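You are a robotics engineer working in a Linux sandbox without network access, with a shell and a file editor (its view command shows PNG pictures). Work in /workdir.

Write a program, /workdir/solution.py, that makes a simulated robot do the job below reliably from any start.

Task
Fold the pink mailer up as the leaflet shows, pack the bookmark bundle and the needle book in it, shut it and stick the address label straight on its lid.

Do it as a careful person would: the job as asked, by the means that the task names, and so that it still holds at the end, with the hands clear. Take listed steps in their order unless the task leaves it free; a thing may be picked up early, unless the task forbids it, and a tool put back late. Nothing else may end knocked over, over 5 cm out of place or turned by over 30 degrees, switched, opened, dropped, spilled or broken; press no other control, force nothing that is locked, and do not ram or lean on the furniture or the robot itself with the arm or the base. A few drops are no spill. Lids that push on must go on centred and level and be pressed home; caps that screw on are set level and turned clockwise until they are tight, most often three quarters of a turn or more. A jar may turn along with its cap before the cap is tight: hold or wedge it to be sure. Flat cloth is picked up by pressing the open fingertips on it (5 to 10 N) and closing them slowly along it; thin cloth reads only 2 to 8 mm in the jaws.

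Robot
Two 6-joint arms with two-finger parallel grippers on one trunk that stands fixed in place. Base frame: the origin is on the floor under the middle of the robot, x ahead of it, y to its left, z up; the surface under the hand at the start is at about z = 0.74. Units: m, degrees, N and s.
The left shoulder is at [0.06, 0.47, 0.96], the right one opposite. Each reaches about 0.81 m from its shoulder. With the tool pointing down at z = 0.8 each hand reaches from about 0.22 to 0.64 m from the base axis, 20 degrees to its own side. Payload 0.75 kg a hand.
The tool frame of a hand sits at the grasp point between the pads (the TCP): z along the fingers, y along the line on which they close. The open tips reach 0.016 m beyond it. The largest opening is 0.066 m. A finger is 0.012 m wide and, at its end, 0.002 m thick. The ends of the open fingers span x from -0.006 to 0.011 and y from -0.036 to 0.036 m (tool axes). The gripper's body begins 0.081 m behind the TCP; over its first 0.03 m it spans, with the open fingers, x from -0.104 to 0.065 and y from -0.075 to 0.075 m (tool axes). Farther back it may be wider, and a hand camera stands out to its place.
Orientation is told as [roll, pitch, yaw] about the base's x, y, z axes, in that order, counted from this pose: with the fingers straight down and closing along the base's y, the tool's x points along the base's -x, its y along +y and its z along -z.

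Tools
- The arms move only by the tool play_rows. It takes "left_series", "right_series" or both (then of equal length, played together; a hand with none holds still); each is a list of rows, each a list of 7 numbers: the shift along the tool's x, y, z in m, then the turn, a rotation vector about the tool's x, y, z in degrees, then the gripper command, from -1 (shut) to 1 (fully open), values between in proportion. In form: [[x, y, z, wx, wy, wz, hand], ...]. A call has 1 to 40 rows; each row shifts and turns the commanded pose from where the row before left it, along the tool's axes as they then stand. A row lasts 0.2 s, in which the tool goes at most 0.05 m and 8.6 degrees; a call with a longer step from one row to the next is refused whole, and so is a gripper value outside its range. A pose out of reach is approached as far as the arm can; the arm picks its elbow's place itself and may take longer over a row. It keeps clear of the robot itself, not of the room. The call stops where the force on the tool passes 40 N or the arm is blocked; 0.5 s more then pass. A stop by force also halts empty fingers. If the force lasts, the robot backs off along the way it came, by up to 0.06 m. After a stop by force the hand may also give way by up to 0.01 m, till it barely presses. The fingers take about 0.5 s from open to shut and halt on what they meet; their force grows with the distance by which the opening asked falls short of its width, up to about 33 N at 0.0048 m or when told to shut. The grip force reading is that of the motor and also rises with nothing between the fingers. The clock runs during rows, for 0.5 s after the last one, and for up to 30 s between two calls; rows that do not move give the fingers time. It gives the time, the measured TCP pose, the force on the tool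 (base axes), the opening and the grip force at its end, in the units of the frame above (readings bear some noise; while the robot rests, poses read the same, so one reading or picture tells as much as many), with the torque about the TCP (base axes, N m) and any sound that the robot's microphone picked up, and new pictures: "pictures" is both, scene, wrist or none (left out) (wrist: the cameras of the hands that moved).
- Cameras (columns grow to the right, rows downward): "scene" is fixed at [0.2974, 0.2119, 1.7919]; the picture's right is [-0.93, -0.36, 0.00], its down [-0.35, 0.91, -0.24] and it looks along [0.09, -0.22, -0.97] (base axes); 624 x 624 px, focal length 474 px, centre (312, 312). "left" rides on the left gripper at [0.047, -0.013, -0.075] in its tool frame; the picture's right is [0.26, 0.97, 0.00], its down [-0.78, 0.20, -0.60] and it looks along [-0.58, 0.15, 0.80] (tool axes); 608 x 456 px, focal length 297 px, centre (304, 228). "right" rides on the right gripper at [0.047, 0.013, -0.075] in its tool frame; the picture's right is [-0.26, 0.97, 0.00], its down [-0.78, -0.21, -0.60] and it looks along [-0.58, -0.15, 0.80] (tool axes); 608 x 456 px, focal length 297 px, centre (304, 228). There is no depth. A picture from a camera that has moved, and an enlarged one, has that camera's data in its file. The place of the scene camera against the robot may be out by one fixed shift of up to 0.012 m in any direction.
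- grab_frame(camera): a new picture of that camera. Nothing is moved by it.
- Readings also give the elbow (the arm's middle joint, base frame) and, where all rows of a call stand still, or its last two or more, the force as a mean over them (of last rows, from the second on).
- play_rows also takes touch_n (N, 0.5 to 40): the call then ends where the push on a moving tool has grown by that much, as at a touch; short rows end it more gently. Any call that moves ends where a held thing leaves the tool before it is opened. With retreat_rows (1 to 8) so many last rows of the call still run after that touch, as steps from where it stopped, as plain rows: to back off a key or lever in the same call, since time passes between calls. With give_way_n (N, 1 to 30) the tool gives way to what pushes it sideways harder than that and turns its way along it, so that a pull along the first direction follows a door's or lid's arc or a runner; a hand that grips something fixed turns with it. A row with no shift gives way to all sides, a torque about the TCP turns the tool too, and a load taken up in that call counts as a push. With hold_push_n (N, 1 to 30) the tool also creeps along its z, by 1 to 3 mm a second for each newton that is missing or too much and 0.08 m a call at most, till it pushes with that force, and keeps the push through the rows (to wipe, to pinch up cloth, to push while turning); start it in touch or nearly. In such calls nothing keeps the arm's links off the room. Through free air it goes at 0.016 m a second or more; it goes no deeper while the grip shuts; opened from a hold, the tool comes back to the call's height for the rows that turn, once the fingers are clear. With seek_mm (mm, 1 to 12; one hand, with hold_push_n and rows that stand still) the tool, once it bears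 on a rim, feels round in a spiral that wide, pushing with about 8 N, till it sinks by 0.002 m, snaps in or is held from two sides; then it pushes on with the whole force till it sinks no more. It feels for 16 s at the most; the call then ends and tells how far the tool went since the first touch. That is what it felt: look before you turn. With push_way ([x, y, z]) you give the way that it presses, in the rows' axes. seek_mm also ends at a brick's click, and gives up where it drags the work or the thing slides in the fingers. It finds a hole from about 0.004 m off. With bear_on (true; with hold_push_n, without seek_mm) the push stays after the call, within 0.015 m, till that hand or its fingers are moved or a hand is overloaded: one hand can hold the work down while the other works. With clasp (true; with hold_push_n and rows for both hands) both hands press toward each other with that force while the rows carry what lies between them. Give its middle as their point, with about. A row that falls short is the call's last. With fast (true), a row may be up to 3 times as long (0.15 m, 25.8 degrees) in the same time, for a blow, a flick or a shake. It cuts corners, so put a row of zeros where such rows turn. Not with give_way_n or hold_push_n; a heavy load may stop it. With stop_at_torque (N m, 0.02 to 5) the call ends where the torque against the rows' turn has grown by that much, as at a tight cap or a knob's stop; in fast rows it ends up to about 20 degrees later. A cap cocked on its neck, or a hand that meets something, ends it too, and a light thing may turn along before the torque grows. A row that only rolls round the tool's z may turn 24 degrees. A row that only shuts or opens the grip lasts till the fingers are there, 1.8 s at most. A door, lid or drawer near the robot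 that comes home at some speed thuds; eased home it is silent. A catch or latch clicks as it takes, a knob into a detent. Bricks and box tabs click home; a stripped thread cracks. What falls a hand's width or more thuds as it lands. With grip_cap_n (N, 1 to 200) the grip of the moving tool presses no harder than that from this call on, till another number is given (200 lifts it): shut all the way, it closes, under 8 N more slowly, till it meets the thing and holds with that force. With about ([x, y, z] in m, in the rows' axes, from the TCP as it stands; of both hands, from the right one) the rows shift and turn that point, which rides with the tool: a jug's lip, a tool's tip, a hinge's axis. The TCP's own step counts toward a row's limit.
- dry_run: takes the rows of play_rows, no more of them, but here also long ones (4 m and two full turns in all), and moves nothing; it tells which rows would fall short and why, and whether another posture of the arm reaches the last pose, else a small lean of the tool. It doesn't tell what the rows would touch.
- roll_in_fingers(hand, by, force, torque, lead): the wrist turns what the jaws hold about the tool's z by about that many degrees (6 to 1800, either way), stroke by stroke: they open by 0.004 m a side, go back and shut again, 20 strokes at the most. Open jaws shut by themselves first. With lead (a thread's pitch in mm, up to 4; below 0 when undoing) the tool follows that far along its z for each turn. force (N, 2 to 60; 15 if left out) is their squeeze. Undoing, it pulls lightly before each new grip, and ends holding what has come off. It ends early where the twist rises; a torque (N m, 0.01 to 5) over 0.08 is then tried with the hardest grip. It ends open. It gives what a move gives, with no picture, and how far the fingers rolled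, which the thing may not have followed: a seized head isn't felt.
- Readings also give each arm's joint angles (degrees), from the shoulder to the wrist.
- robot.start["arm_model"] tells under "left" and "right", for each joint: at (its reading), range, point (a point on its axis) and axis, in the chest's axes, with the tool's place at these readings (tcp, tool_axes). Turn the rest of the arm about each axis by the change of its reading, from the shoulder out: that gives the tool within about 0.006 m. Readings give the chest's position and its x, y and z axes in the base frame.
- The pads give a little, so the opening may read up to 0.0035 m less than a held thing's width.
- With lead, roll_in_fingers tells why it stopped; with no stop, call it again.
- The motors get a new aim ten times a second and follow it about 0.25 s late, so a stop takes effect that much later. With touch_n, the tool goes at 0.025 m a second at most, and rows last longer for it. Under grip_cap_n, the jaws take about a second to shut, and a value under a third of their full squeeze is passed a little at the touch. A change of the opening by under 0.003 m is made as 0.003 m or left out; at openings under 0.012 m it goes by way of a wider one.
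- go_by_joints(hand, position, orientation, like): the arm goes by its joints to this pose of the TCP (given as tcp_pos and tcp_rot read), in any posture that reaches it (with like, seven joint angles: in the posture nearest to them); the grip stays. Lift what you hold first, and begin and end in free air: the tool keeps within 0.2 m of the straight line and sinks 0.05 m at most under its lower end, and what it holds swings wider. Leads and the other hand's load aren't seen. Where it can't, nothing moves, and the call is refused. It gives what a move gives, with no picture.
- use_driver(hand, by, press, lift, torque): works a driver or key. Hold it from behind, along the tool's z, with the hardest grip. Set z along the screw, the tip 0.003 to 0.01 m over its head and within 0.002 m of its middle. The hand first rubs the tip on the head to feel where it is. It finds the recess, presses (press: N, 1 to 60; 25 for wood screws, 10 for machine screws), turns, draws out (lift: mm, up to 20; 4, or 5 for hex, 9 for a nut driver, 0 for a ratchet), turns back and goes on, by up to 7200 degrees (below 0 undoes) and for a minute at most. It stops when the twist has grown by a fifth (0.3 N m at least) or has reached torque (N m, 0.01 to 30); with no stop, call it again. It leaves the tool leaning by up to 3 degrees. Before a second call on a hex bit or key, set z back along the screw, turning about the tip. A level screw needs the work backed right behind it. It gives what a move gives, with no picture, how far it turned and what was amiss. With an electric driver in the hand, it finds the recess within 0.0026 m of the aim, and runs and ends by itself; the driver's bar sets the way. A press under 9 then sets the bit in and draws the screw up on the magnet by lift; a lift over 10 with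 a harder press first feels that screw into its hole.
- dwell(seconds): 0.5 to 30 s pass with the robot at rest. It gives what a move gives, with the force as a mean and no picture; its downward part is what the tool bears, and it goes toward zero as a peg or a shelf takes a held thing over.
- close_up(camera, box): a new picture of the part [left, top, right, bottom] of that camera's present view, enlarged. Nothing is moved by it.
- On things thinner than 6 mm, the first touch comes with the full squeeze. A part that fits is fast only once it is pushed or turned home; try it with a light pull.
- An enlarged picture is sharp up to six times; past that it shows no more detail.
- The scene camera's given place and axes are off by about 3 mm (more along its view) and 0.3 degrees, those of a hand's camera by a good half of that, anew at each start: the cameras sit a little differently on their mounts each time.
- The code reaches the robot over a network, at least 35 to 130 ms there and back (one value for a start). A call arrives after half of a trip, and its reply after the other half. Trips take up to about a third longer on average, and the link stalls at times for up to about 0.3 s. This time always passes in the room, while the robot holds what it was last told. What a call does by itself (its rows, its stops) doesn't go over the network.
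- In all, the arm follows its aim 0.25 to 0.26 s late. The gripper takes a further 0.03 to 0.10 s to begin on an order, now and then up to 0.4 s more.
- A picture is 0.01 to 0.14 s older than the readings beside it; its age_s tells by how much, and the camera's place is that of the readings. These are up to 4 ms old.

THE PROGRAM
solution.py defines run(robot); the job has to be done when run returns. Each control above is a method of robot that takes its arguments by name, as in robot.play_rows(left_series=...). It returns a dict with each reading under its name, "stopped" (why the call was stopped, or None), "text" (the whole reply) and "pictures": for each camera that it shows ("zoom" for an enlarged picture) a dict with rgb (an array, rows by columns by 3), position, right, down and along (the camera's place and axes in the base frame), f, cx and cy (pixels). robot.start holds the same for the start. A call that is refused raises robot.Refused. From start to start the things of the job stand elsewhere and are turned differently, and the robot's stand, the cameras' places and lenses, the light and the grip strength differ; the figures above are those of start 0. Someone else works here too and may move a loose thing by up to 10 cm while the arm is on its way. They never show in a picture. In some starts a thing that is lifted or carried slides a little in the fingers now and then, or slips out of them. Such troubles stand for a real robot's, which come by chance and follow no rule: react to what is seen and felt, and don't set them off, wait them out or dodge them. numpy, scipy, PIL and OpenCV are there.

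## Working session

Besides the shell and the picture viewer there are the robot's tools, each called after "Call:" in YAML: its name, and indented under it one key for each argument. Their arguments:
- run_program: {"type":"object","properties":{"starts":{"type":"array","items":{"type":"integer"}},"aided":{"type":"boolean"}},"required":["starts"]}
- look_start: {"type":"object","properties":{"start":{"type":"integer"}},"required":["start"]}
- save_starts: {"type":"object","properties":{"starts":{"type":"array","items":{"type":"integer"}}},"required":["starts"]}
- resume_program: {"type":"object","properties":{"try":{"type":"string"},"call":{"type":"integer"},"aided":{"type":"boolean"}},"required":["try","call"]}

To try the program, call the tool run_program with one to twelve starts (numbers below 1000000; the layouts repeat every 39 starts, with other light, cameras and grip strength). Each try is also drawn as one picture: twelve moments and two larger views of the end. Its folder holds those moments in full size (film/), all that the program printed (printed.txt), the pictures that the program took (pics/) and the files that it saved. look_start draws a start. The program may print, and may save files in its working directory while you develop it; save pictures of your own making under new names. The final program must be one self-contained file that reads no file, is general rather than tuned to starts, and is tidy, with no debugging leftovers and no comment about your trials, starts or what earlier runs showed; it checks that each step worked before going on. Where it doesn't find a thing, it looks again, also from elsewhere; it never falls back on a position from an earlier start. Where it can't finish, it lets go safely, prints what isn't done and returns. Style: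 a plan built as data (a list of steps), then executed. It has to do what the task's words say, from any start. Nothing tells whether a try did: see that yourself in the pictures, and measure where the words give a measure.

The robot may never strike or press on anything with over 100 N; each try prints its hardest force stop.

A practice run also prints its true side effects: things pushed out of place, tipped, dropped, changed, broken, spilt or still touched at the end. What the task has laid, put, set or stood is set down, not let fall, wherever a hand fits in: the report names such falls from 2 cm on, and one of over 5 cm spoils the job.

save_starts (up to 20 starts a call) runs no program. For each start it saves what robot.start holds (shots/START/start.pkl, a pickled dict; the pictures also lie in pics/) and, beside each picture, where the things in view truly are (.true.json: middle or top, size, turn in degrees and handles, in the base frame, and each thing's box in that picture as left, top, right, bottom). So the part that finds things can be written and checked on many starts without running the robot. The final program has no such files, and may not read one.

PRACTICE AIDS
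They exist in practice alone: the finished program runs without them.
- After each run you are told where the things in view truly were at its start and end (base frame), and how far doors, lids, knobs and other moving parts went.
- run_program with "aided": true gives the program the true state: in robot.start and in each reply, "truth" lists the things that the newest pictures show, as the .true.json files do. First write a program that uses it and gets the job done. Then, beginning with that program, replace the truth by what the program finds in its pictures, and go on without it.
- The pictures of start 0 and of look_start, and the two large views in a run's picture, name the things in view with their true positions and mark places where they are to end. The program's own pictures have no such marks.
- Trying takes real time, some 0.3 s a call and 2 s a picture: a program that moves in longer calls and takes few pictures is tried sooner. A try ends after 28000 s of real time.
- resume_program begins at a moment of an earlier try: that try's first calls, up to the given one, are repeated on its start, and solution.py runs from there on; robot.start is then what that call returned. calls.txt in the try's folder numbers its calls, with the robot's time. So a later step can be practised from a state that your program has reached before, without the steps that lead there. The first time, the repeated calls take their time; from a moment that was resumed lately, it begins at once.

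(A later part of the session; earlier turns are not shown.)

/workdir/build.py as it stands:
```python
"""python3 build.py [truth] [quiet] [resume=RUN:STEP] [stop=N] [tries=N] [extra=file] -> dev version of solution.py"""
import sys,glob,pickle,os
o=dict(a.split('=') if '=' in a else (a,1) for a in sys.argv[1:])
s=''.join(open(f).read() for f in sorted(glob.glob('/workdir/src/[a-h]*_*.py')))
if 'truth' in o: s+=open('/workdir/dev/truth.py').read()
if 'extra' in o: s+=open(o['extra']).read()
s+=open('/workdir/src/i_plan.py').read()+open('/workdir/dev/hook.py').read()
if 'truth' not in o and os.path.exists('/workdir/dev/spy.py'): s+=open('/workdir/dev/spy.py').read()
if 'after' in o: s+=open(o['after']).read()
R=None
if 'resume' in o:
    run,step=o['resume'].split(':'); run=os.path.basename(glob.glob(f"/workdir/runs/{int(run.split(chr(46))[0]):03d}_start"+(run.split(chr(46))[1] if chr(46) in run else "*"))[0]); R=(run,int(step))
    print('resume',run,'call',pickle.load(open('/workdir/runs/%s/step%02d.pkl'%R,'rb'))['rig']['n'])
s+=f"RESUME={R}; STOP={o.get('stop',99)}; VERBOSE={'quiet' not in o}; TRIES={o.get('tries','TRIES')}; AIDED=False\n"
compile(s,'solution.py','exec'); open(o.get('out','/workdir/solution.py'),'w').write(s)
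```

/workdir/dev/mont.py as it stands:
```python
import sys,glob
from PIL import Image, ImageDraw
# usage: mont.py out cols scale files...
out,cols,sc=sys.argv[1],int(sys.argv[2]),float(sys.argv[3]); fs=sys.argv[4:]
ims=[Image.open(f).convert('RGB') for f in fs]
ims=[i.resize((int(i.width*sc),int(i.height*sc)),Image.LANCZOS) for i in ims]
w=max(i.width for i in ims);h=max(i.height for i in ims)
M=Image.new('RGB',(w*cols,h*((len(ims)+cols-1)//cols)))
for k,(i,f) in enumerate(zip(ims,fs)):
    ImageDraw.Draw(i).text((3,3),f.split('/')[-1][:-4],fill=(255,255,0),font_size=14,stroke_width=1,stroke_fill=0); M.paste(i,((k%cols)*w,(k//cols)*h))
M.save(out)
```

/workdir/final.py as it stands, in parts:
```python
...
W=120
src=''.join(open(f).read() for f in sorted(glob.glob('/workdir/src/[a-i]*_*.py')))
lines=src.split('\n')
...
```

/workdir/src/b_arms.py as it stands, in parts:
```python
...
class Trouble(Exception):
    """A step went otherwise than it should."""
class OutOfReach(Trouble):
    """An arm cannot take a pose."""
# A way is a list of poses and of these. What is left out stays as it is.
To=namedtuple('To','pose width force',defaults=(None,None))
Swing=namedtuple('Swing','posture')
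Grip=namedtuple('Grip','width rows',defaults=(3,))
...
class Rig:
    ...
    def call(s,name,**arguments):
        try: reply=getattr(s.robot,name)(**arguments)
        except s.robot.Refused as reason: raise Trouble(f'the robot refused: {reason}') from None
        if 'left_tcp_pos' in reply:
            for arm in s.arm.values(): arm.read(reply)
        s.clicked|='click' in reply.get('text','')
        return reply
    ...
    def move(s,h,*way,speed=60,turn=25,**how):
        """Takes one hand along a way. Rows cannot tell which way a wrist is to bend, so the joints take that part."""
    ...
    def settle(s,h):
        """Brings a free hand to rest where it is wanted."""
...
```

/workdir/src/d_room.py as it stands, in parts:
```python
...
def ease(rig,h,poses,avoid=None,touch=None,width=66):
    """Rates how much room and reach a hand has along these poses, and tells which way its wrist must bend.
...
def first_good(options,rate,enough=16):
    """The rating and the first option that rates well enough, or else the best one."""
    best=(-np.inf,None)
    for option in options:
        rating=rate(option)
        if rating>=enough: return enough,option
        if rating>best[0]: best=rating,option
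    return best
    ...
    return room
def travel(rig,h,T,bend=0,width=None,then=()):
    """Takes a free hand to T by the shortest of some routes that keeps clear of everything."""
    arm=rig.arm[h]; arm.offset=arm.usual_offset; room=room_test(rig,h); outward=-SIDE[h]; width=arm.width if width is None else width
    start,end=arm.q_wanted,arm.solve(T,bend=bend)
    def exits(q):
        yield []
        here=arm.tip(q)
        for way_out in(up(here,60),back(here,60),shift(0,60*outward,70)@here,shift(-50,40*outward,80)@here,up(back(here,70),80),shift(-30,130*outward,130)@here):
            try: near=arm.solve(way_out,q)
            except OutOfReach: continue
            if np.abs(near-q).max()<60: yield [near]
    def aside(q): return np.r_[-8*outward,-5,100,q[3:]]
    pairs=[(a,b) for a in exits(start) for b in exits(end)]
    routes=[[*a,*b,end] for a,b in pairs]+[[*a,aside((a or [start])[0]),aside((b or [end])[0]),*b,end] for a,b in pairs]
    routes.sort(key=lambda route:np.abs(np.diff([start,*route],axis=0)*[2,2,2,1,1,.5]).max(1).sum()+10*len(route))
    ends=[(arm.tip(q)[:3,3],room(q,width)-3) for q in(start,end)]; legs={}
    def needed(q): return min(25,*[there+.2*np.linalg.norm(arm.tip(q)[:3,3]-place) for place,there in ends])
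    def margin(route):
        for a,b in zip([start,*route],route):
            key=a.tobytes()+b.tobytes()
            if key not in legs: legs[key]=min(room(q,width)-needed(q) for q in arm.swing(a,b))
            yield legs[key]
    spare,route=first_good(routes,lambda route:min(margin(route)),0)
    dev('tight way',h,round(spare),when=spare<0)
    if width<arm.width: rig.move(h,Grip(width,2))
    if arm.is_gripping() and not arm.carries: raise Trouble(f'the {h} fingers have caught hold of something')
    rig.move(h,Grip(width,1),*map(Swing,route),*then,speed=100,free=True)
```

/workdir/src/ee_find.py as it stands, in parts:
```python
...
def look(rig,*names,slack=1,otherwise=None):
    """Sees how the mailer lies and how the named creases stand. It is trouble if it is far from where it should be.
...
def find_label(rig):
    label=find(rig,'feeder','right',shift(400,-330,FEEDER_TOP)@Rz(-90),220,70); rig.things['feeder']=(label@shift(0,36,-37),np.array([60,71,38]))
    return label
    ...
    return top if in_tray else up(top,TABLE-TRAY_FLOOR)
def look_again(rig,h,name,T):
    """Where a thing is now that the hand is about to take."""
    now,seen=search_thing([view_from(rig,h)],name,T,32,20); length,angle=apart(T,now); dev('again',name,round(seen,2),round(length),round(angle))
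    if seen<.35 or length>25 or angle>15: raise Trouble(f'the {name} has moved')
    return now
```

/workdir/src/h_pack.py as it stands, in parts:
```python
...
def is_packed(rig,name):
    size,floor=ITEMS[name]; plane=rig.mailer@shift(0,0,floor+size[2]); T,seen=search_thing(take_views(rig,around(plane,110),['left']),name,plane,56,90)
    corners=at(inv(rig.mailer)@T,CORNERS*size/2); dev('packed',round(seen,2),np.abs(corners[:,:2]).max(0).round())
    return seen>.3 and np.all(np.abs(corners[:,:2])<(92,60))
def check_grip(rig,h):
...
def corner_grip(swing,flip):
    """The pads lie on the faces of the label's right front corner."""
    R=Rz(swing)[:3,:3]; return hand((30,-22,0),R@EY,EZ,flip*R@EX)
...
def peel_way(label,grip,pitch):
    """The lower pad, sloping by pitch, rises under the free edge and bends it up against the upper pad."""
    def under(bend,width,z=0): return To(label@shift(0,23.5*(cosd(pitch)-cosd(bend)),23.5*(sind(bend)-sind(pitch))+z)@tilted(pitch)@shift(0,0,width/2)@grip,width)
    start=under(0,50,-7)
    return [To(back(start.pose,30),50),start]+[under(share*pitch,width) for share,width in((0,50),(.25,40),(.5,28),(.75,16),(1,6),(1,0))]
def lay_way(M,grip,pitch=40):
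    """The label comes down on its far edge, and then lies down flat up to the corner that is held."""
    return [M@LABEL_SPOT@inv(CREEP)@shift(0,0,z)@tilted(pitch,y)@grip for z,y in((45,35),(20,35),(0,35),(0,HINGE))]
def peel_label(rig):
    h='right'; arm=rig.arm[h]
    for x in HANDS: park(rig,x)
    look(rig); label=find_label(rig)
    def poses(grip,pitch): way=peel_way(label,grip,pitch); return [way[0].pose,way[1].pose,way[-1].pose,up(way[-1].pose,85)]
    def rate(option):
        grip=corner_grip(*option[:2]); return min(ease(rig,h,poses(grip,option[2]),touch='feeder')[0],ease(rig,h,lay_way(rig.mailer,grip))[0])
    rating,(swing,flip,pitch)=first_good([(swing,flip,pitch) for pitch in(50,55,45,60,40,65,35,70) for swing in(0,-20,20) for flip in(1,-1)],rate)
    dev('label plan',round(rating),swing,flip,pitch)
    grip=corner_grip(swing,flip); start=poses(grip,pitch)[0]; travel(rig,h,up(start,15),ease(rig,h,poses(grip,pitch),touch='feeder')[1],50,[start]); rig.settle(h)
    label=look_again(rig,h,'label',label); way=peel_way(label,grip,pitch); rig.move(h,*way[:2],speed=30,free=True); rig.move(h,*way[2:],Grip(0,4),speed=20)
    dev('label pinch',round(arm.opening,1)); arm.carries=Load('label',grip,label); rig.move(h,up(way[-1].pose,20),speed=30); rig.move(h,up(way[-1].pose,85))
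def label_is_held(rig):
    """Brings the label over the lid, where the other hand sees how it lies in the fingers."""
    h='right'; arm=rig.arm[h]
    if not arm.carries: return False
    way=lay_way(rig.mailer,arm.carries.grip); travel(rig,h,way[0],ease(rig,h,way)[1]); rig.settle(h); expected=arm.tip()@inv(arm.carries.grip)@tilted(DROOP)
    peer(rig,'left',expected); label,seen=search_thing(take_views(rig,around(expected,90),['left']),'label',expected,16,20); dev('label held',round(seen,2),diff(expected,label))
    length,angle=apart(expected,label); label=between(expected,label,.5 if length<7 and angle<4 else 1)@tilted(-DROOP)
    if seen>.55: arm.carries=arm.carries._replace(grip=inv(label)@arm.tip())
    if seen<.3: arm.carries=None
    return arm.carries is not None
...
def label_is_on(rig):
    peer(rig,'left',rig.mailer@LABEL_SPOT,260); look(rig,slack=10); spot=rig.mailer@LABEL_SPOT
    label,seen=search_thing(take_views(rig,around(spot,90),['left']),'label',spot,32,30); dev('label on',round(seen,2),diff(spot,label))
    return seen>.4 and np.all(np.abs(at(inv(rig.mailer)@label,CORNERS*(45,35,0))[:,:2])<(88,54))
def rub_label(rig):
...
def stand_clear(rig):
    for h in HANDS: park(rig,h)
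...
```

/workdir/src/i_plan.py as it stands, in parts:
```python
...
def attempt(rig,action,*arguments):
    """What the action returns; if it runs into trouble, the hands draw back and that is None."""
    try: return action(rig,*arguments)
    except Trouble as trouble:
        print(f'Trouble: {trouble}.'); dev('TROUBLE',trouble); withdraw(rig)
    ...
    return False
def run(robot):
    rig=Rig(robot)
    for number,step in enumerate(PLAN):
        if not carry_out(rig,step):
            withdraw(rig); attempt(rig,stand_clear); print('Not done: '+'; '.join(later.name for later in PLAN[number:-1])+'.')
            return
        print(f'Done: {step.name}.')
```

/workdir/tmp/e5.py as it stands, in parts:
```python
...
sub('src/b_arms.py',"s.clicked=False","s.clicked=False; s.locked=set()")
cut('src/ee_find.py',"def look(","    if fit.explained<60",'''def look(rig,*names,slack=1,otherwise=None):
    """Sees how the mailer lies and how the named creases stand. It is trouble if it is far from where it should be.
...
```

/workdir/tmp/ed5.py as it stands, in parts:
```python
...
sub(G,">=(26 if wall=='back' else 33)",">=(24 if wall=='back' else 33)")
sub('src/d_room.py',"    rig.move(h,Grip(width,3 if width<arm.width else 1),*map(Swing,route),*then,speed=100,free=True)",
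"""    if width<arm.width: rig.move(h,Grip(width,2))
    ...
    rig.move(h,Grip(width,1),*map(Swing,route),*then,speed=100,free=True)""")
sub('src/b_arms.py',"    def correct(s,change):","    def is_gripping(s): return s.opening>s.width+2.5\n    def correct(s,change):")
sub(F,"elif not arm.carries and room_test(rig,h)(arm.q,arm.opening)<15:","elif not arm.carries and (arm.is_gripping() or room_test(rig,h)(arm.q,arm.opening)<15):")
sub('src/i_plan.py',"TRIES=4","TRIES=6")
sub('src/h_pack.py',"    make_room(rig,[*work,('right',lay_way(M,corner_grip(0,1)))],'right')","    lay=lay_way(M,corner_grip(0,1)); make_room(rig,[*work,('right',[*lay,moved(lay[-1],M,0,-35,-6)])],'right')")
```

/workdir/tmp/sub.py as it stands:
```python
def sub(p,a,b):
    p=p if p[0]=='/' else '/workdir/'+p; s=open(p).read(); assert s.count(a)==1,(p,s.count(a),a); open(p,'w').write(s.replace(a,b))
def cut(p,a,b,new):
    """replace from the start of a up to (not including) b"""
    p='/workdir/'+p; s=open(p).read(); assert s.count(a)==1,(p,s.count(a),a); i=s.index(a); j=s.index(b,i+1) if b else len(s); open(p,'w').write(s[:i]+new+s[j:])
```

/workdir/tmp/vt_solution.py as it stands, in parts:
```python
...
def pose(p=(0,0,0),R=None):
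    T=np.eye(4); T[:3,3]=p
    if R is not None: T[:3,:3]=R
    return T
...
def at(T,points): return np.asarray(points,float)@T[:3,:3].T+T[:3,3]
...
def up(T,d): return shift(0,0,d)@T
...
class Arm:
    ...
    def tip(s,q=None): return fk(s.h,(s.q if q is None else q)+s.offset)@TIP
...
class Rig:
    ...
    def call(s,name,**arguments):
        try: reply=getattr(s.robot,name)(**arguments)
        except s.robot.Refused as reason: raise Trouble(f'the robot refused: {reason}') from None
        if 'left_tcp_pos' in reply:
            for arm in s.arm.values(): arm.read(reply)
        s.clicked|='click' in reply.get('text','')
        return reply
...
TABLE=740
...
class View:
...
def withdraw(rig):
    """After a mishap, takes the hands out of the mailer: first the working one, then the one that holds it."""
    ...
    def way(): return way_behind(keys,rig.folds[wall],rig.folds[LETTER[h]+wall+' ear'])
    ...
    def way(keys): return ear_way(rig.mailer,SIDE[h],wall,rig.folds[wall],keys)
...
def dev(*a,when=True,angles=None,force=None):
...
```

```bash
cd /workdir && cat > tmp/x34.py <<'E'
def label_is_laid(rig):
    a=rig.arm['right']; dev('laid',a.tip()[:3,3].round(1),a.q.round(1),a.q_wanted.round(1),a.q_told.round(1),force='right'); rig.call('grab_frame',camera='right'); rig.call('grab_frame',camera='left'); return a.tip()[2,3]<TABLE+75
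E
python3 build.py resume=89.34:21 stop=22 tries=1 extra=tmp/x34.py
```

```text
resume 089_start34 call 876
```

Call:
resume_program:
  try: "089_start34"
  call: 876
  aided: true

```text
start 34: the program ran to its end; ended at 1253 s after 10 calls; force stops 0; side effects: order label is still touched; order box lid is still touched; picture: runs/090_start34/film.png
truly, at the start (base frame, m): pink mailer middle [0.318, 0.169, 0.741], turned -65.0 degrees; bookmark bundle middle [0.437, 0.457, 0.753], turned -114.0 degrees; pink mailer inside top [0.321, 0.171, 0.743], turned -65.0 degrees; needle book middle [0.343, 0.504, 0.753], turned -120.0 degrees; address label middle [0.359, -0.224, 0.815], turned -106.0 degrees; pink mailer right front ear middle [0.293, 0.035, 0.741], turned to -0.0 degrees (shut 90.0, open 0.0); pink mailer right outer wall middle [0.369, 0.06, 0.741], turned to -0.0 degrees (shut 90.0, open 0.0); pink mailer right wall top middle [0.383, 0.03, 0.741], turned to -0.0 degrees (shut 90.0, open 0.0); pink mailer right inner wall middle [0.397, 0.001, 0.741], turned to -0.0 degrees (shut 90.0, open 0.0); pink mailer front wall middle [0.245, 0.134, 0.741], turned to 0.0 degrees (shut 90.0, open 0.0); pink mailer right back ear middle [0.437, 0.104, 0.741], turned to 0.0 degrees (shut 90.0, open 0.0); pink mailer back wall middle [0.391, 0.204, 0.741], turned to -0.0 degrees (shut 90.0, open 0.0); pink mailer left front ear middle [0.198, 0.234, 0.741], turned to -0.0 degrees (shut 90.0, open 0.0); label feeder middle [0.405, -0.237, 0.777], turned -106.0 degrees; white order tray middle [0.388, 0.482, 0.746], turned -116.0 degrees; pink mailer right lid wing middle [0.506, 0.147, 0.741], turned to 0.0 degrees (shut 90.0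, open 0.0)
truly, at the end (base frame, m): address label middle [0.368, 0.013, 0.804], turned -82.0 degrees; pink mailer right wall top middle [0.389, -0.045, 0.8], turned to 93.7 degrees (shut 90.0, open 0.0); pink mailer right lid wing middle [0.388, -0.035, 0.777], turned to 95.2 degrees (shut 90.0, open 0.0); pink mailer right front ear middle [0.36, -0.051, 0.77], turned to 89.4 degrees (shut 90.0, open 0.0); pink mailer lid middle [0.37, 0.041, 0.798], turned to 91.5 degrees (shut 90.0, open 0.0); pink mailer right inner wall middle [0.388, -0.041, 0.771], turned to 85.5 degrees (shut 90.0, open 0.0); pink mailer right outer wall middle [0.389, -0.048, 0.771], turned to 89.5 degrees (shut 90.0, open 0.0); pink mailer tuck flap middle [0.322, 0.03, 0.77], turned to 88.1 degrees (shut 90.0, open 0.0); pink mailer front wall middle [0.319, 0.03, 0.771], turned to 89.2 degrees (shut 90.0, open 0.0); pink mailer back wall middle [0.42, 0.052, 0.771], turned to 91.2 degrees (shut 90.0, open 0.0); pink mailer left wall top middle [0.351, 0.127, 0.8], turned to 93.1 degrees (shut 90.0, open 0.0); pink mailer left inner wall middle [0.352, 0.123, 0.771], turned to 86.2 degrees (shut 90.0, open 0.0); pink mailer left outer wall middle [0.35, 0.13, 0.771], turned to 89.5 degrees (shut 90.0, open 0.0); label feeder middle [0.402, -0.24, 0.777], turned -103.0 degrees; mailer leaflet middle [0.719, 0.187, 0.873], turned -77.0 degrees
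truly, parts that move: pink mailer right front ear turns from 90 (shut) to 0 (open) degrees: -0 at the start, -33.8 to 158 on the way, 89.4 at the end; pink mailer right outer wall turns from 90 (shut) to 0 (open) degrees: -0 at the start, -7.3 to 90.6 on the way, 89.5 at the end; pink mailer right wall top turns from 90 (shut) to 0 (open) degrees: -0 at the start, -0.3 to 98.4 on the way, 93.7 at the end; pink mailer right inner wall turns from 90 (shut) to 0 (open) degrees: -0 at the start, -0 to 115.6 on the way, 85.5 at the end; pink mailer front wall turns from 90 (shut) to 0 (open) degrees: 0 at the start, 0 to 148.2 on the way, 89.2 at the end; pink mailer right back ear turns from 90 (shut) to 0 (open) degrees: 0 at the start, -52.8 to 165.1 on the way, 89.5 at the end; pink mailer back wall turns from 90 (shut) to 0 (open) degrees: -0 at the start, -0.1 to 153.1 on the way, 91.2 at the end; pink mailer left front ear turns from 90 (shut) to 0 (open) degrees: -0 at the start, -35.1 to 162.3 on the way, 89.4 at the end
FAILED 21 lay the label on the lid
calls 886 sim 1253 real 10
```

```bash
cd /workdir && cat runs/090_start34/log.txt; cd runs/090_start34/pics; ls | tail -6; python3 ../../../dev/mont.py /workdir/tmp/sheet.png 2 1 $(ls *.png | tail -2)
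```

```text
876 1245 == 21 lay the label on the lid
878 1245 look (-0.7,-0.1,-0.2) err(-4.1,1.4,-0.3) 395/5
882 1248 look (2.3,-0.2,-0.2) err(-1.8,1.2,-0.5) 428/12
884 1253 laid [367.2 -11.3 823.5] [ 72.1  36.1  98.7  99.1 -43.4  26.3] [ 72.5  37.4  99.2  99.8 -42.7  27.2] [ 72.6  38.   99.5  99.7 -42.6  27.3] lag[  1  -8 -17] F[ 1  0 17]
886 1253 NOT DONE lay the label on the lid
886 1253 == end
940_left.json
940_left.png
943_right.json
943_right.png
944_left.json
944_left.png
```

View /workdir/tmp/sheet.png

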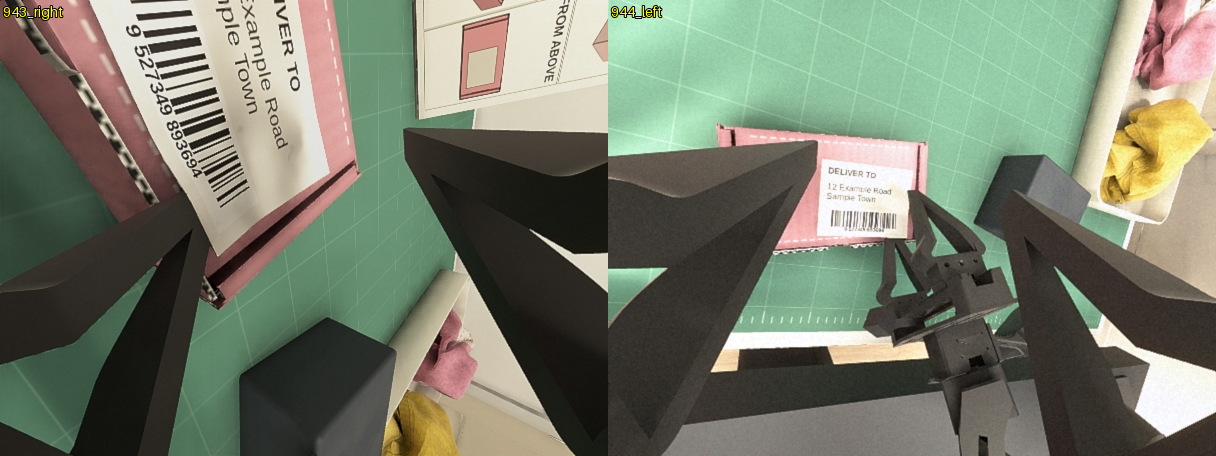

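```bash
cd /workdir && for k in "again label" "label held" "label on" "find feeder" "again book" "again needle" "find book" "find needle" "in hand" "packed" "find tray"; do echo "$k: $(cat runs/08[079]_*/log.txt | grep "$k" | sed "s/.*$k[a-z ]*//" | awk '{print $1}' | sort -n | tr '\n' ' ' | cut -c1-200)"; done; cat src/e_vision.py | sed -n '120,181p'
```

```text
again label: 0.4 0.42 0.42 0.45 0.45 0.45 0.48 0.48 0.52 0.55 0.57 0.57 0.6 0.6 0.6 0.6 0.62 0.62 0.62 0.62 0.62 0.65 0.95 0.98 0.98 0.98 1.0 
label held: 0.35 0.52 0.57 0.6 0.6 0.65 0.65 0.68 0.72 0.75 0.75 0.78 0.8 0.82 0.85 0.85 0.88 0.9 0.9 0.9 0.9 0.9 0.92 0.92 0.92 0.92 0.92 
label on:                                  0.82 0.92 0.92 0.95 0.95 0.98 1.0 1.0 1.0 1.0 1.0 1.0 1.0 1.0 1.0 1.0 1.0 1.0 1.0 1.0 1.0 1.0 1.0 1.0 1.0 1.0 1.0 1.0 1.0 1.0 1.0 1.0 1.0 1.0 1.0 1.0 1.0 1.0 1.0 1.0 1
find feeder: 0.26 0.33 0.35 0.35 0.35 0.44 0.45 0.46 0.47 0.48 0.48 0.5 0.5 0.51 0.51 0.51 0.56 0.56 0.59 0.6 0.61 0.63 0.64 0.64 0.64 0.64 0.64 0.65 0.65 0.65 0.65 0.65 0.65 0.66 0.66 0.66 0.67 0.68 0.69 0.7 0.71
again book: 0.74 0.77 0.77 0.79 0.79 0.8 0.8 0.81 0.81 0.81 0.81 0.81 0.82 0.82 0.82 0.82 0.83 0.83 0.84 0.84 0.84 0.84 0.84 0.85 0.85 0.85 0.85 0.86 
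again needle: 0.95 0.95 0.95 0.98 0.98 0.98 0.98 0.98 0.98 0.98 0.98 0.98 0.98 0.98 0.98 1.0 1.0 1.0 1.0 1.0 1.0 1.0 1.0 1.0 1.0 1.0 1.0 
find book: 0.24 0.24 0.26 0.26 0.27 0.38 0.38 0.39 0.41 0.41 0.42 0.44 0.58 0.61 0.63 0.68 0.77 0.82 0.84 0.86 0.86 0.87 0.87 0.88 0.88 0.88 0.88 0.89 0.89 0.89 0.91 0.92 0.94 0.94 0.95 0.96 0.97 0.98 0.98 0.99 
find needle: 0.64 0.68 0.8 0.84 0.84 0.86 0.86 0.86 0.91 0.93 0.93 0.93 0.95 0.95 0.95 0.95 0.95 0.95 0.98 0.98 0.98 0.98 0.98 1.0 1.0 1.0 1.0 
in hand: 0.58 0.58 0.6 0.61 0.62 0.62 0.64 0.66 0.68 0.68 0.68 0.68 0.7 0.71 0.72 0.73 0.73 0.73 0.74 0.74 0.75 0.75 0.75 0.76 0.76 0.77 0.77 0.87 0.93 0.93 0.93 0.93 0.93 0.93 0.95 0.95 0.95 0.95 0.95 0.95 0.
packed: 0.26 0.75 0.77 0.77 0.81 0.82 0.82 0.82 0.82 0.83 0.83 0.83 0.84 0.84 0.84 0.84 0.84 0.84 0.84 0.84 0.84 0.84 0.84 0.84 0.85 0.85 0.85 0.85 0.86 0.86 0.86 0.86 0.86 0.86 0.86 0.86 0.86 0.86 0.86 0.86 
find tray: 0.67 0.69 0.69 0.74 0.76 0.76 0.76 0.79 0.81 0.81 0.83 0.83 0.86 0.86 0.86 0.88 0.88 0.88 0.88 0.9 0.9 0.9 0.93 0.93 0.93 0.95 0.98 1.0 1.0 1.0 
    turns=np.array([M@folded(name,{**folds,name:angle})@inv(frames[number]) for angle in angles]); edges=np.flatnonzero(carried[EDGE_PANEL]&~ON_CREASE)[::2]
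    points,ways,outward=[np.einsum('aij,njk,nk->ani',turns[:,:3,:3],frames[EDGE_PANEL[edges],:3,:3],x[edges],optimize=True) for x in(EDGE,EDGE_WAY,EDGE_OUT)]
    points+=np.array([at(T,frames[EDGE_PANEL[edges],:3,3]) for T in turns]); card=np.vstack([at(F,CARD[n][::3]) for F,n,moves in zip(frames,NAMED,carried) if moves]); card=np.array([at(T,card) for T in turns])
    score=-trust*np.minimum(np.abs(angles-folds[name])/30,1)-(card[...,2]<TABLE-3).sum(1)
    for view in views:
        m=match(view,view.T,frames,2); free=~(m.near&(np.abs(m.miss)<2.5)&~carried[m.panel]); pixels,span,normals=view.project_edges(points,ways,outward)
        distance,pair=cKDTree(np.vstack([view.pixels[free],(-1e3,-1e3)])).query(pixels,distance_upper_bound=40); partner=np.vstack([view.normals[free],np.zeros((2,2))])[pair]
        score+=(np.clip(1.3-np.minimum(distance,99)*span/4,0,1)*((partner*normals).sum(-1)>.9)).sum(1)-view.shows('mat',card).sum(1)
    return angles[np.argmax(score)]
def grid_around(T,*steps):
    """Poses on a grid of shifts and turns about T; steps gives the extent and the pitch for x, y and yaw."""
    x,y,yaw=np.array(np.meshgrid(*[np.arange(-(extent//pitch),extent//pitch+1)*pitch for extent,pitch in steps])).reshape(3,-1)
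    grid=np.tile(np.eye(4),(len(x),1,1)); grid[:,0,0]=grid[:,1,1]=cosd(yaw); grid[:,1,0]=sind(yaw); grid[:,0,1]=-sind(yaw); grid[:,0,3]=x; grid[:,1,3]=y
    return T@grid
def placed(poses,points): return points@poses[:,:3,:3].transpose(0,2,1)+poses[:,None,:3,3]
def search_mailer(views,M,folds,extent,turn):
    """The pose near M at which the card covers most pink and least mat."""
    card=card_points(folds)[::12]
    for steps in([(extent,16)]*2+[(turn,8)],[(16,5)]*2+[(8,2.5)]):
        poses=grid_around(M,*steps); points=placed(poses,card); score=0
        for view in views: pixels=view.project(points)[0]; score+=view.has('pink',pixels).sum(1)-2*view.has('mat',pixels).sum(1)
        M=poses[np.argmax(score)]
    return M
def worth(fit): return fit.explained-fit.stray
def loose_creases(folds):
    """The creases that no locked side holds fast."""
    locked=[side for side in LETTER.values() if folds[side+'outer']>80 and folds[side+'inner']>75]
    return [name for name in NAMED[1:] if 'wing' in name or not(name[:2] in locked or locked and name in('front','back'))]
def see_mailer(views,M,folds,names,slack,pivot=0):
    """The fit next to what is expected; if that leaves borders over, the best one of wider searches."""
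    def fitted(M,folds,names,start): return fit_mailer(views,M,folds,[8*slack,8*slack,4*slack]+[15 if name in names else 5 if name in loose_creases(folds) else 1.5 for name in NAMED[1:]],start,pivot)
    def refolded(fit,names,trust):
        for name in names:
            angle=search_crease(views,fit.mailer,fit.folds,name,trust)
            if abs(angle-fit.folds[name])>4 and worth(other:=fitted(fit.mailer,{**fit.folds,name:angle},names,6))>worth(fit)+2*trust: fit=other
        return fit
    fit=refolded(fitted(M,folds,names,6+4*min(slack,3)),names,4)
    if not is_clean(fit): fit=max(fit,refolded(fitted(search_mailer(views,M,folds,130,40),folds,names,12),names,4),key=worth)
    if not is_clean(fit): fit=refolded(fit,loose_creases(folds),12)
    return fit
def is_clean(fit): return fit.stray<.12*fit.explained
## Seeing the other things
Patch=namedtuple('Patch','colour size depth y',defaults=(0,0))  # the top of a block of one colour
PATCHES={'bookmark bundle':[Patch('tan',(32,46)),Patch('bright',(132,46),16)],'needle book':[Patch('purple',(76,52),16)],'tray':[Patch('not green',(170,230),13)],
         'label':[Patch('white',(90,70))],'feeder':[Patch('white',(90,70)),Patch('dark',(120,118),75,48)]}
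CORNERS=np.array([(-1,-1,0),(1,-1,0),(1,1,0),(-1,1,0)])
def around(T,distance): return at(T,distance*CORNERS)
def outline_seen(view,poses,name,inset):
    """For each pose of a thing, the share of its outline along which its colour is seen inside and not outside."""
    shares=[]
    for colour,size,depth,y in PATCHES[name]:
        points,ways=outline(CORNERS[:,:2]*size/2+[0,y],min(size)/(3 if inset>5 else 9)); inward=ways[:,::-1]*[-1,1]
        inside,outside=[[view.project(placed(poses,np.c_[points+d*inward,np.full(len(points),z)]))[0] for z in {0,-depth}] for d in(inset,-inset)]
        shown=[view.has(colour,np.array(pixels)).min(0) for pixels in(inside,outside)]
        shares.append((np.clip(1.*shown[0]-shown[1],-1,1)*view.has('any',np.array(inside+outside)).all(0)).mean(1))
    return np.mean(shares,0)
def search_thing(views,name,T,extent,turn):
    """The pose in the plane of T at which the views best show a thing's top, and how much of its outline is seen."""
    for reach,angle,pitch,step in((extent,turn,8,10),(10,10,2.5,2.5),(3,3,.75,.75)):
        poses=grid_around(T,(reach,pitch),(reach,pitch),(angle,step)); scores=sum(outline_seen(view,poses,name,max(.8*pitch,1.2)) for view in views)
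        best=inv(T)@(poses[np.argmax(scores)] if pitch>5 else np.average(poses,0,np.exp((scores-scores.max())/.02))); T=T@shift(*best[:2,3],0)@Rz(yaw_of(best))
    return T,max(outline_seen(view,T[None],name,3)[0] for view in views)
```

```bash
cd /workdir && grep -l "packed 0.26" runs/08[079]_*/log.txt; grep -B12 -A12 "packed 0.26" runs/08[079]_*/log.txt | cut -c1-170; grep "label held" runs/08[79]_*/log.txt -B1 | grep -v "^--" | cut -c6-120 | paste - - | awk '{print $1,$5,$6,$7,$11,$12,$13,$14}'
```

```text
runs/089_start17/log.txt
runs/089_start17/log.txt-703 1001 place 20 [385.  50.] -80
runs/089_start17/log.txt-705 1008 dragged right lag[0 1 1] F[ 1 -3  6]
runs/089_start17/log.txt-709 1010 look (-0.8,-1.8,0.5) err(-0.2,1.1,-0.5) 1100/11
runs/089_start17/log.txt-715 1021 look (0.7,1.1,-0.5) err(0.2,1.2,-0.1) 1022/16 lid=-33/-34(e-35,s3)
runs/089_start17/log.txt-715 1021 == 17 pack the bookmark bundle
runs/089_start17/log.txt-718 1021 look (0.0,-0.0,-0.0) err(0.2,1.2,-0.1) 1019/13 lid=-32/-34(e-33,s3)
runs/089_start17/log.txt-720 1021 thing bookmark bundle err(-0.8,-1.3,-180.0) z753 0
runs/089_start17/log.txt-720 1021 find bookmark bundle 0.86
runs/089_start17/log.txt-724 1031 thing bookmark bundle err(-0.2,0.2,-179.9) z753 0
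runs/089_start17/log.txt-724 1031 again bookmark bundle 0.74 29 6
runs/089_start17/log.txt-724 1031 TROUBLE the bookmark bundle has moved
runs/089_start17/log.txt-726 1031 thing bookmark bundle err(-39.5,309.1,109.4) z753 0
runs/089_start17/log.txt:726 1031 packed 0.26 [73. 40.]
runs/089_start17/log.txt-726 1031 NOT DONE pack the bookmark bundle
runs/089_start17/log.txt-730 1034 look (0.0,-0.0,-0.0) err(0.3,1.2,-0.1) 1014/14 lid=-33/-34(e-32,s3)
runs/089_start17/log.txt-732 1034 thing bookmark bundle err(-1.0,-1.5,179.6) z753 0
runs/089_start17/log.txt-732 1034 find bookmark bundle 0.94
runs/089_start17/log.txt-736 1042 thing bookmark bundle err(-0.6,-0.0,179.2) z753 0
runs/089_start17/log.txt-736 1042 again bookmark bundle 0.77 2 0
runs/089_start17/log.txt-739 1047 pinch bookmark bundle 45.0
runs/089_start17/log.txt-742 1049 look (-0.1,0.0,0.0) err(0.2,1.2,-0.1) 1021/14 lid=-32/-34(e-33,s3)
runs/089_start17/log.txt-745 1053 look (0.0,0.0,-0.0) err(0.2,1.2,-0.1) 1011/14
runs/089_start17/log.txt-746 1053 thing bookmark bundle err(-0.7,-1.2,-179.4) z831 6
runs/089_start17/log.txt-746 1053 in hand 0.68 2.5
runs/089_start17/log.txt-751 1064 thing bookmark bundle err(-0.0,-1.4,0.8) z751 0
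087_start13/log.txt-773 err(-4.1,4.3,-0.0) z860 46 held 0.82 (3.8,2.9,3.9) 
087_start18/log.txt-789 err(-0.4,-4.0,-4.2) z866 46 held 0.9 (-1.1,3.0,-1.1) 
087_start20/log.txt-797 err(1.5,-2.9,-4.6) z863 46 held 0.6 (-5.4,-5.1,-0.3) 
087_start22/log.txt-828 err(3.7,2.3,-3.4) z863 46 held 0.85 (-1.7,-5.5,-0.3) 
087_start4/log.txt-822 err(1.6,7.3,-2.4) z865 46 held 0.92 (2.4,-3.1,2.3) 
087_start6/log.txt-781 err(-3.6,2.5,-3.6) z861 46 held 0.8 (2.6,0.8,1.0) 
087_start8/log.txt-875 err(0.2,1.7,-2.9) z865 46 held 0.75 (2.0,-4.0,2.0) 
087_start9/log.txt-828 err(-0.0,0.7,-3.4) z863 46 held 0.72 (-0.6,1.1,0.8) 
089_start11/log.txt-838 err(2.9,-8.5,-3.4) z864 46 held 0.92 (-1.5,-0.0,-0.5) 
089_start17/log.txt-835 err(0.4,-0.2,-3.0) z871 46 held 0.92 (-2.5,-1.3,0.6) 
089_start19/log.txt-819 err(-8.1,0.8,1.0) z864 47 held 0.52 (4.6,0.5,4.5) 
089_start23/log.txt-811 err(-5.5,9.9,-3.3) z865 46 held 0.9 (-0.7,-0.7,0.4) 
089_start25/log.txt-811 err(2.1,2.0,-3.7) z864 46 held 0.9 (-0.2,-0.5,0.9) 
089_start27/log.txt-777 err(0.4,3.6,-2.2) z863 47 held 0.92 (1.8,-2.6,-4.0) 
089_start29/log.txt-900 err(3.6,-3.4,-3.8) z862 46 held 0.9 (3.2,-0.9,-0.5) 
089_start3/log.txt-832 err(-1.7,-0.3,-2.9) z864 47 held 0.78 (0.1,-1.6,-5.8) 
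089_start30/log.txt-828 err(1.6,-5.4,-2.6) z866 46 held 0.92 (0.6,-3.6,-0.9) 
089_start32/log.txt-764 err(-2.8,10.7,-0.2) z865 46 held 0.85 (2.5,-1.5,2.6) 
089_start34/log.txt-876 err(-10.0,13.4,-9.4) z838 45 held 0.35 (-3.0,-13.5,-2.0) 
089_start7/log.txt-819 err(-0.5,-0.5,-3.6) z864 46 held 0.88 (6.1,-2.0,0.8) 
```

```bash
cd /workdir/tmp && cat > ed1.py <<'E'
from sub import *
S='/workdir/src/'
sub(S+'b_arms.py','''class OutOfReach(Trouble):
    """An arm cannot take a pose."""
''','''class OutOfReach(Trouble):
    """An arm cannot take a pose."""
class Refusal(Trouble):
    """The robot would not do what it was told."""
''')
sub(S+'b_arms.py',"raise Trouble(f'the robot refused: {reason}')","raise Refusal(f'the robot refused: {reason}')")
sub(S+'d_room.py',"def travel(rig,h,T,bend=0,width=None,then=()):","def travel(rig,h,T,bend=0,width=None,then=(),direct=True):")
sub(S+'d_room.py',"routes=[[*a,*b,end] for a,b in pairs]+[[","routes=[[*a,*b,end] for a,b in pairs if direct]+[[")
sub(S+'d_room.py',"""    rig.move(h,Grip(width,1),*map(Swing,route),*then,speed=100,free=True)
""","""    try: rig.move(h,Grip(width,1),*map(Swing,route),*then,speed=100,free=True)
    except Refusal:
        if not direct: raise
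        dev('detour',h); travel(rig,h,T,bend,width,then,direct=False)
""")
sub(S+'ee_find.py',"def look_again(rig,h,name,T):","def look_again(rig,h,name,T,enough=.35):")
sub(S+'ee_find.py',"if seen<.35 or length>25","if seen<enough or length>25")
sub(S+'h_pack.py',"return seen>.3 and np.all(np.abs(corners","return seen>.5 and np.all(np.abs(corners")
sub(S+'h_pack.py',"return seen>.4 and np.all(np.abs(at(inv","return seen>.5 and np.all(np.abs(at(inv")
cut(S+'h_pack.py',"def peel_label(rig):","    label=look_again(rig,h,'label',label)",'''def peel_label(rig):
    h='right'; arm=rig.arm[h]
    if arm.carries: return
    stand_clear(rig); look(rig); label=find_label(rig)
    def poses(grip,pitch): way=peel_way(label,grip,pitch); return [way[0].pose,way[1].pose,way[-1].pose,up(way[-1].pose,85),*lay_way(rig.mailer,grip)]
    def rate(option): return ease(rig,h,poses(corner_grip(*option[:2]),option[2]),touch='feeder')[0]
    rating,(swing,flip,pitch)=first_good([(swing,flip,pitch) for pitch in(50,55,45,60,40,65,35,70) for swing in(0,-20,20) for flip in(1,-1)],rate)
    dev('label plan',round(rating),swing,flip,pitch)
    grip=corner_grip(swing,flip); start=poses(grip,pitch)[0]; travel(rig,h,up(start,15),ease(rig,h,poses(grip,pitch),touch='feeder')[1],50,[start]); rig.settle(h)
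''')
sub(S+'h_pack.py',"label=look_again(rig,h,'label',label)","label=look_again(rig,h,'label',label,enough=.25)")
sub(S+'h_pack.py',"travel(rig,h,way[0],ease(rig,h,way)[1]); rig.settle(h); expected=","travel(rig,h,way[0]); rig.settle(h); expected=")
sub(S+'i_plan.py',"withdraw(rig); attempt(rig,stand_clear); print(","give_up(rig); print(")
sub(S+'i_plan.py',"def run(robot):",'''def give_up(rig):
    """Sets down what the hands hold and takes them away."""
    withdraw(rig)
    if rig.arm['right'].carries: attempt(rig,leave_label)
    attempt(rig,stand_clear)
def run(robot):''')
E
cat sub.py; python3 ed1.py; cd ..; grep -n "def peel_label" -A14 src/h_pack.py; cat fk.sh; cat tmp/sab.py
```

```text
def sub(p,a,b):
    p=p if p[0]=='/' else '/workdir/'+p; s=open(p).read(); assert s.count(a)==1,(p,s.count(a),a); open(p,'w').write(s.replace(a,b))
def cut(p,a,b,new):
    """replace from the start of a up to (not including) b"""
    p='/workdir/'+p; s=open(p).read(); assert s.count(a)==1,(p,s.count(a),a); i=s.index(a); j=s.index(b,i+1) if b else len(s); open(p,'w').write(s[:i]+new+s[j:])
99:def peel_label(rig):
100-    h='right'; arm=rig.arm[h]
101-    for x in HANDS: park(rig,x)
102-    look(rig); label=find_label(rig)
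103-    def poses(grip,pitch): way=peel_way(label,grip,pitch); return [way[0].pose,way[1].pose,way[-1].pose,up(way[-1].pose,85)]
104-    def rate(option):
105-        grip=corner_grip(*option[:2]); return min(ease(rig,h,poses(grip,option[2]),touch='feeder')[0],ease(rig,h,lay_way(rig.mailer,grip))[0])
106-    rating,(swing,flip,pitch)=first_good([(swing,flip,pitch) for pitch in(50,55,45,60,40,65,35,70) for swing in(0,-20,20) for flip in(1,-1)],rate)
107-    dev('label plan',round(rating),swing,flip,pitch)
108-    grip=corner_grip(swing,flip); start=poses(grip,pitch)[0]; travel(rig,h,up(start,15),ease(rig,h,poses(grip,pitch),touch='feeder')[1],50,[start]); rig.settle(h)
109-    label=look_again(rig,h,'label',label); way=peel_way(label,grip,pitch); rig.move(h,*way[:2],speed=30,free=True); rig.move(h,*way[2:],Grip(0,4),speed=20)
110-    dev('label pinch',round(arm.opening,1)); arm.carries=Load('label',grip,label); rig.move(h,up(way[-1].pose,20),speed=30); rig.move(h,up(way[-1].pose,85))
111-def label_is_held(rig):
112-    """Brings the label over the lid, where the other hand sees how it lies in the fingers."""
113-    h='right'; arm=rig.arm[h]
cd /workdir; python3 build.py truth tries=1 out=tmp/fake_solution.py $B && OMP_NUM_THREADS=1 OPENBLAS_NUM_THREADS=1 python3 dev/fake2.py "$@"
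class Once:
    n=0
    def __iter__(s):
        s.n+=1
        if s.n==1: raise Trouble('sabotage')
        return iter((24,24,24,24,20,17,14))
DOWN_GRIPS=Once()Traceback (most recent call last):
  File "/workdir/tmp/ed1.py", line 23, in <module>
    cut(S+'h_pack.py',"def peel_label(rig):","    label=look_again(rig,h,'label',label)",'''def peel_label(rig):
    ~~~^^^^^^^^^^^^^^^^^^^^^^^^^^^^^^^^^^^^^^^^^^^^^^^^^^^^^^^^^^^^^^^^^^^^^^^^^^^^^^^^^^^^^^^^^^^^^^^^^^^^^^^^^
        h='right'; arm=rig.arm[h]
        ^^^^^^^^^^^^^^^^^^^^^^^^^
    ...<6 lines>...
        grip=corner_grip(swing,flip); start=poses(grip,pitch)[0]; travel(rig,h,up(start,15),ease(rig,h,poses(grip,pitch),touch='feeder')[1],50,[start]); rig.settle(h)
        ^^^^^^^^^^^^^^^^^^^^^^^^^^^^^^^^^^^^^^^^^^^^^^^^^^^^^^^^^^^^^^^^^^^^^^^^^^^^^^^^^^^^^^^^^^^^^^^^^^^^^^^^^^^^^^^^^^^^^^^^^^^^^^^^^^^^^^^^^^^^^^^^^^^^^^^^^^^^^^
    ''')
    ^^^^
  File "/workdir/tmp/sub.py", line 5, in cut
    p='/workdir/'+p; s=open(p).read(); assert s.count(a)==1,(p,s.count(a),a); i=s.index(a); j=s.index(b,i+1) if b else len(s); open(p,'w').write(s[:i]+new+s[j:])
                       ~~~~^^^
FileNotFoundError: [Errno 2] No such file or directory: '/workdir//workdir/src/h_pack.py'
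```

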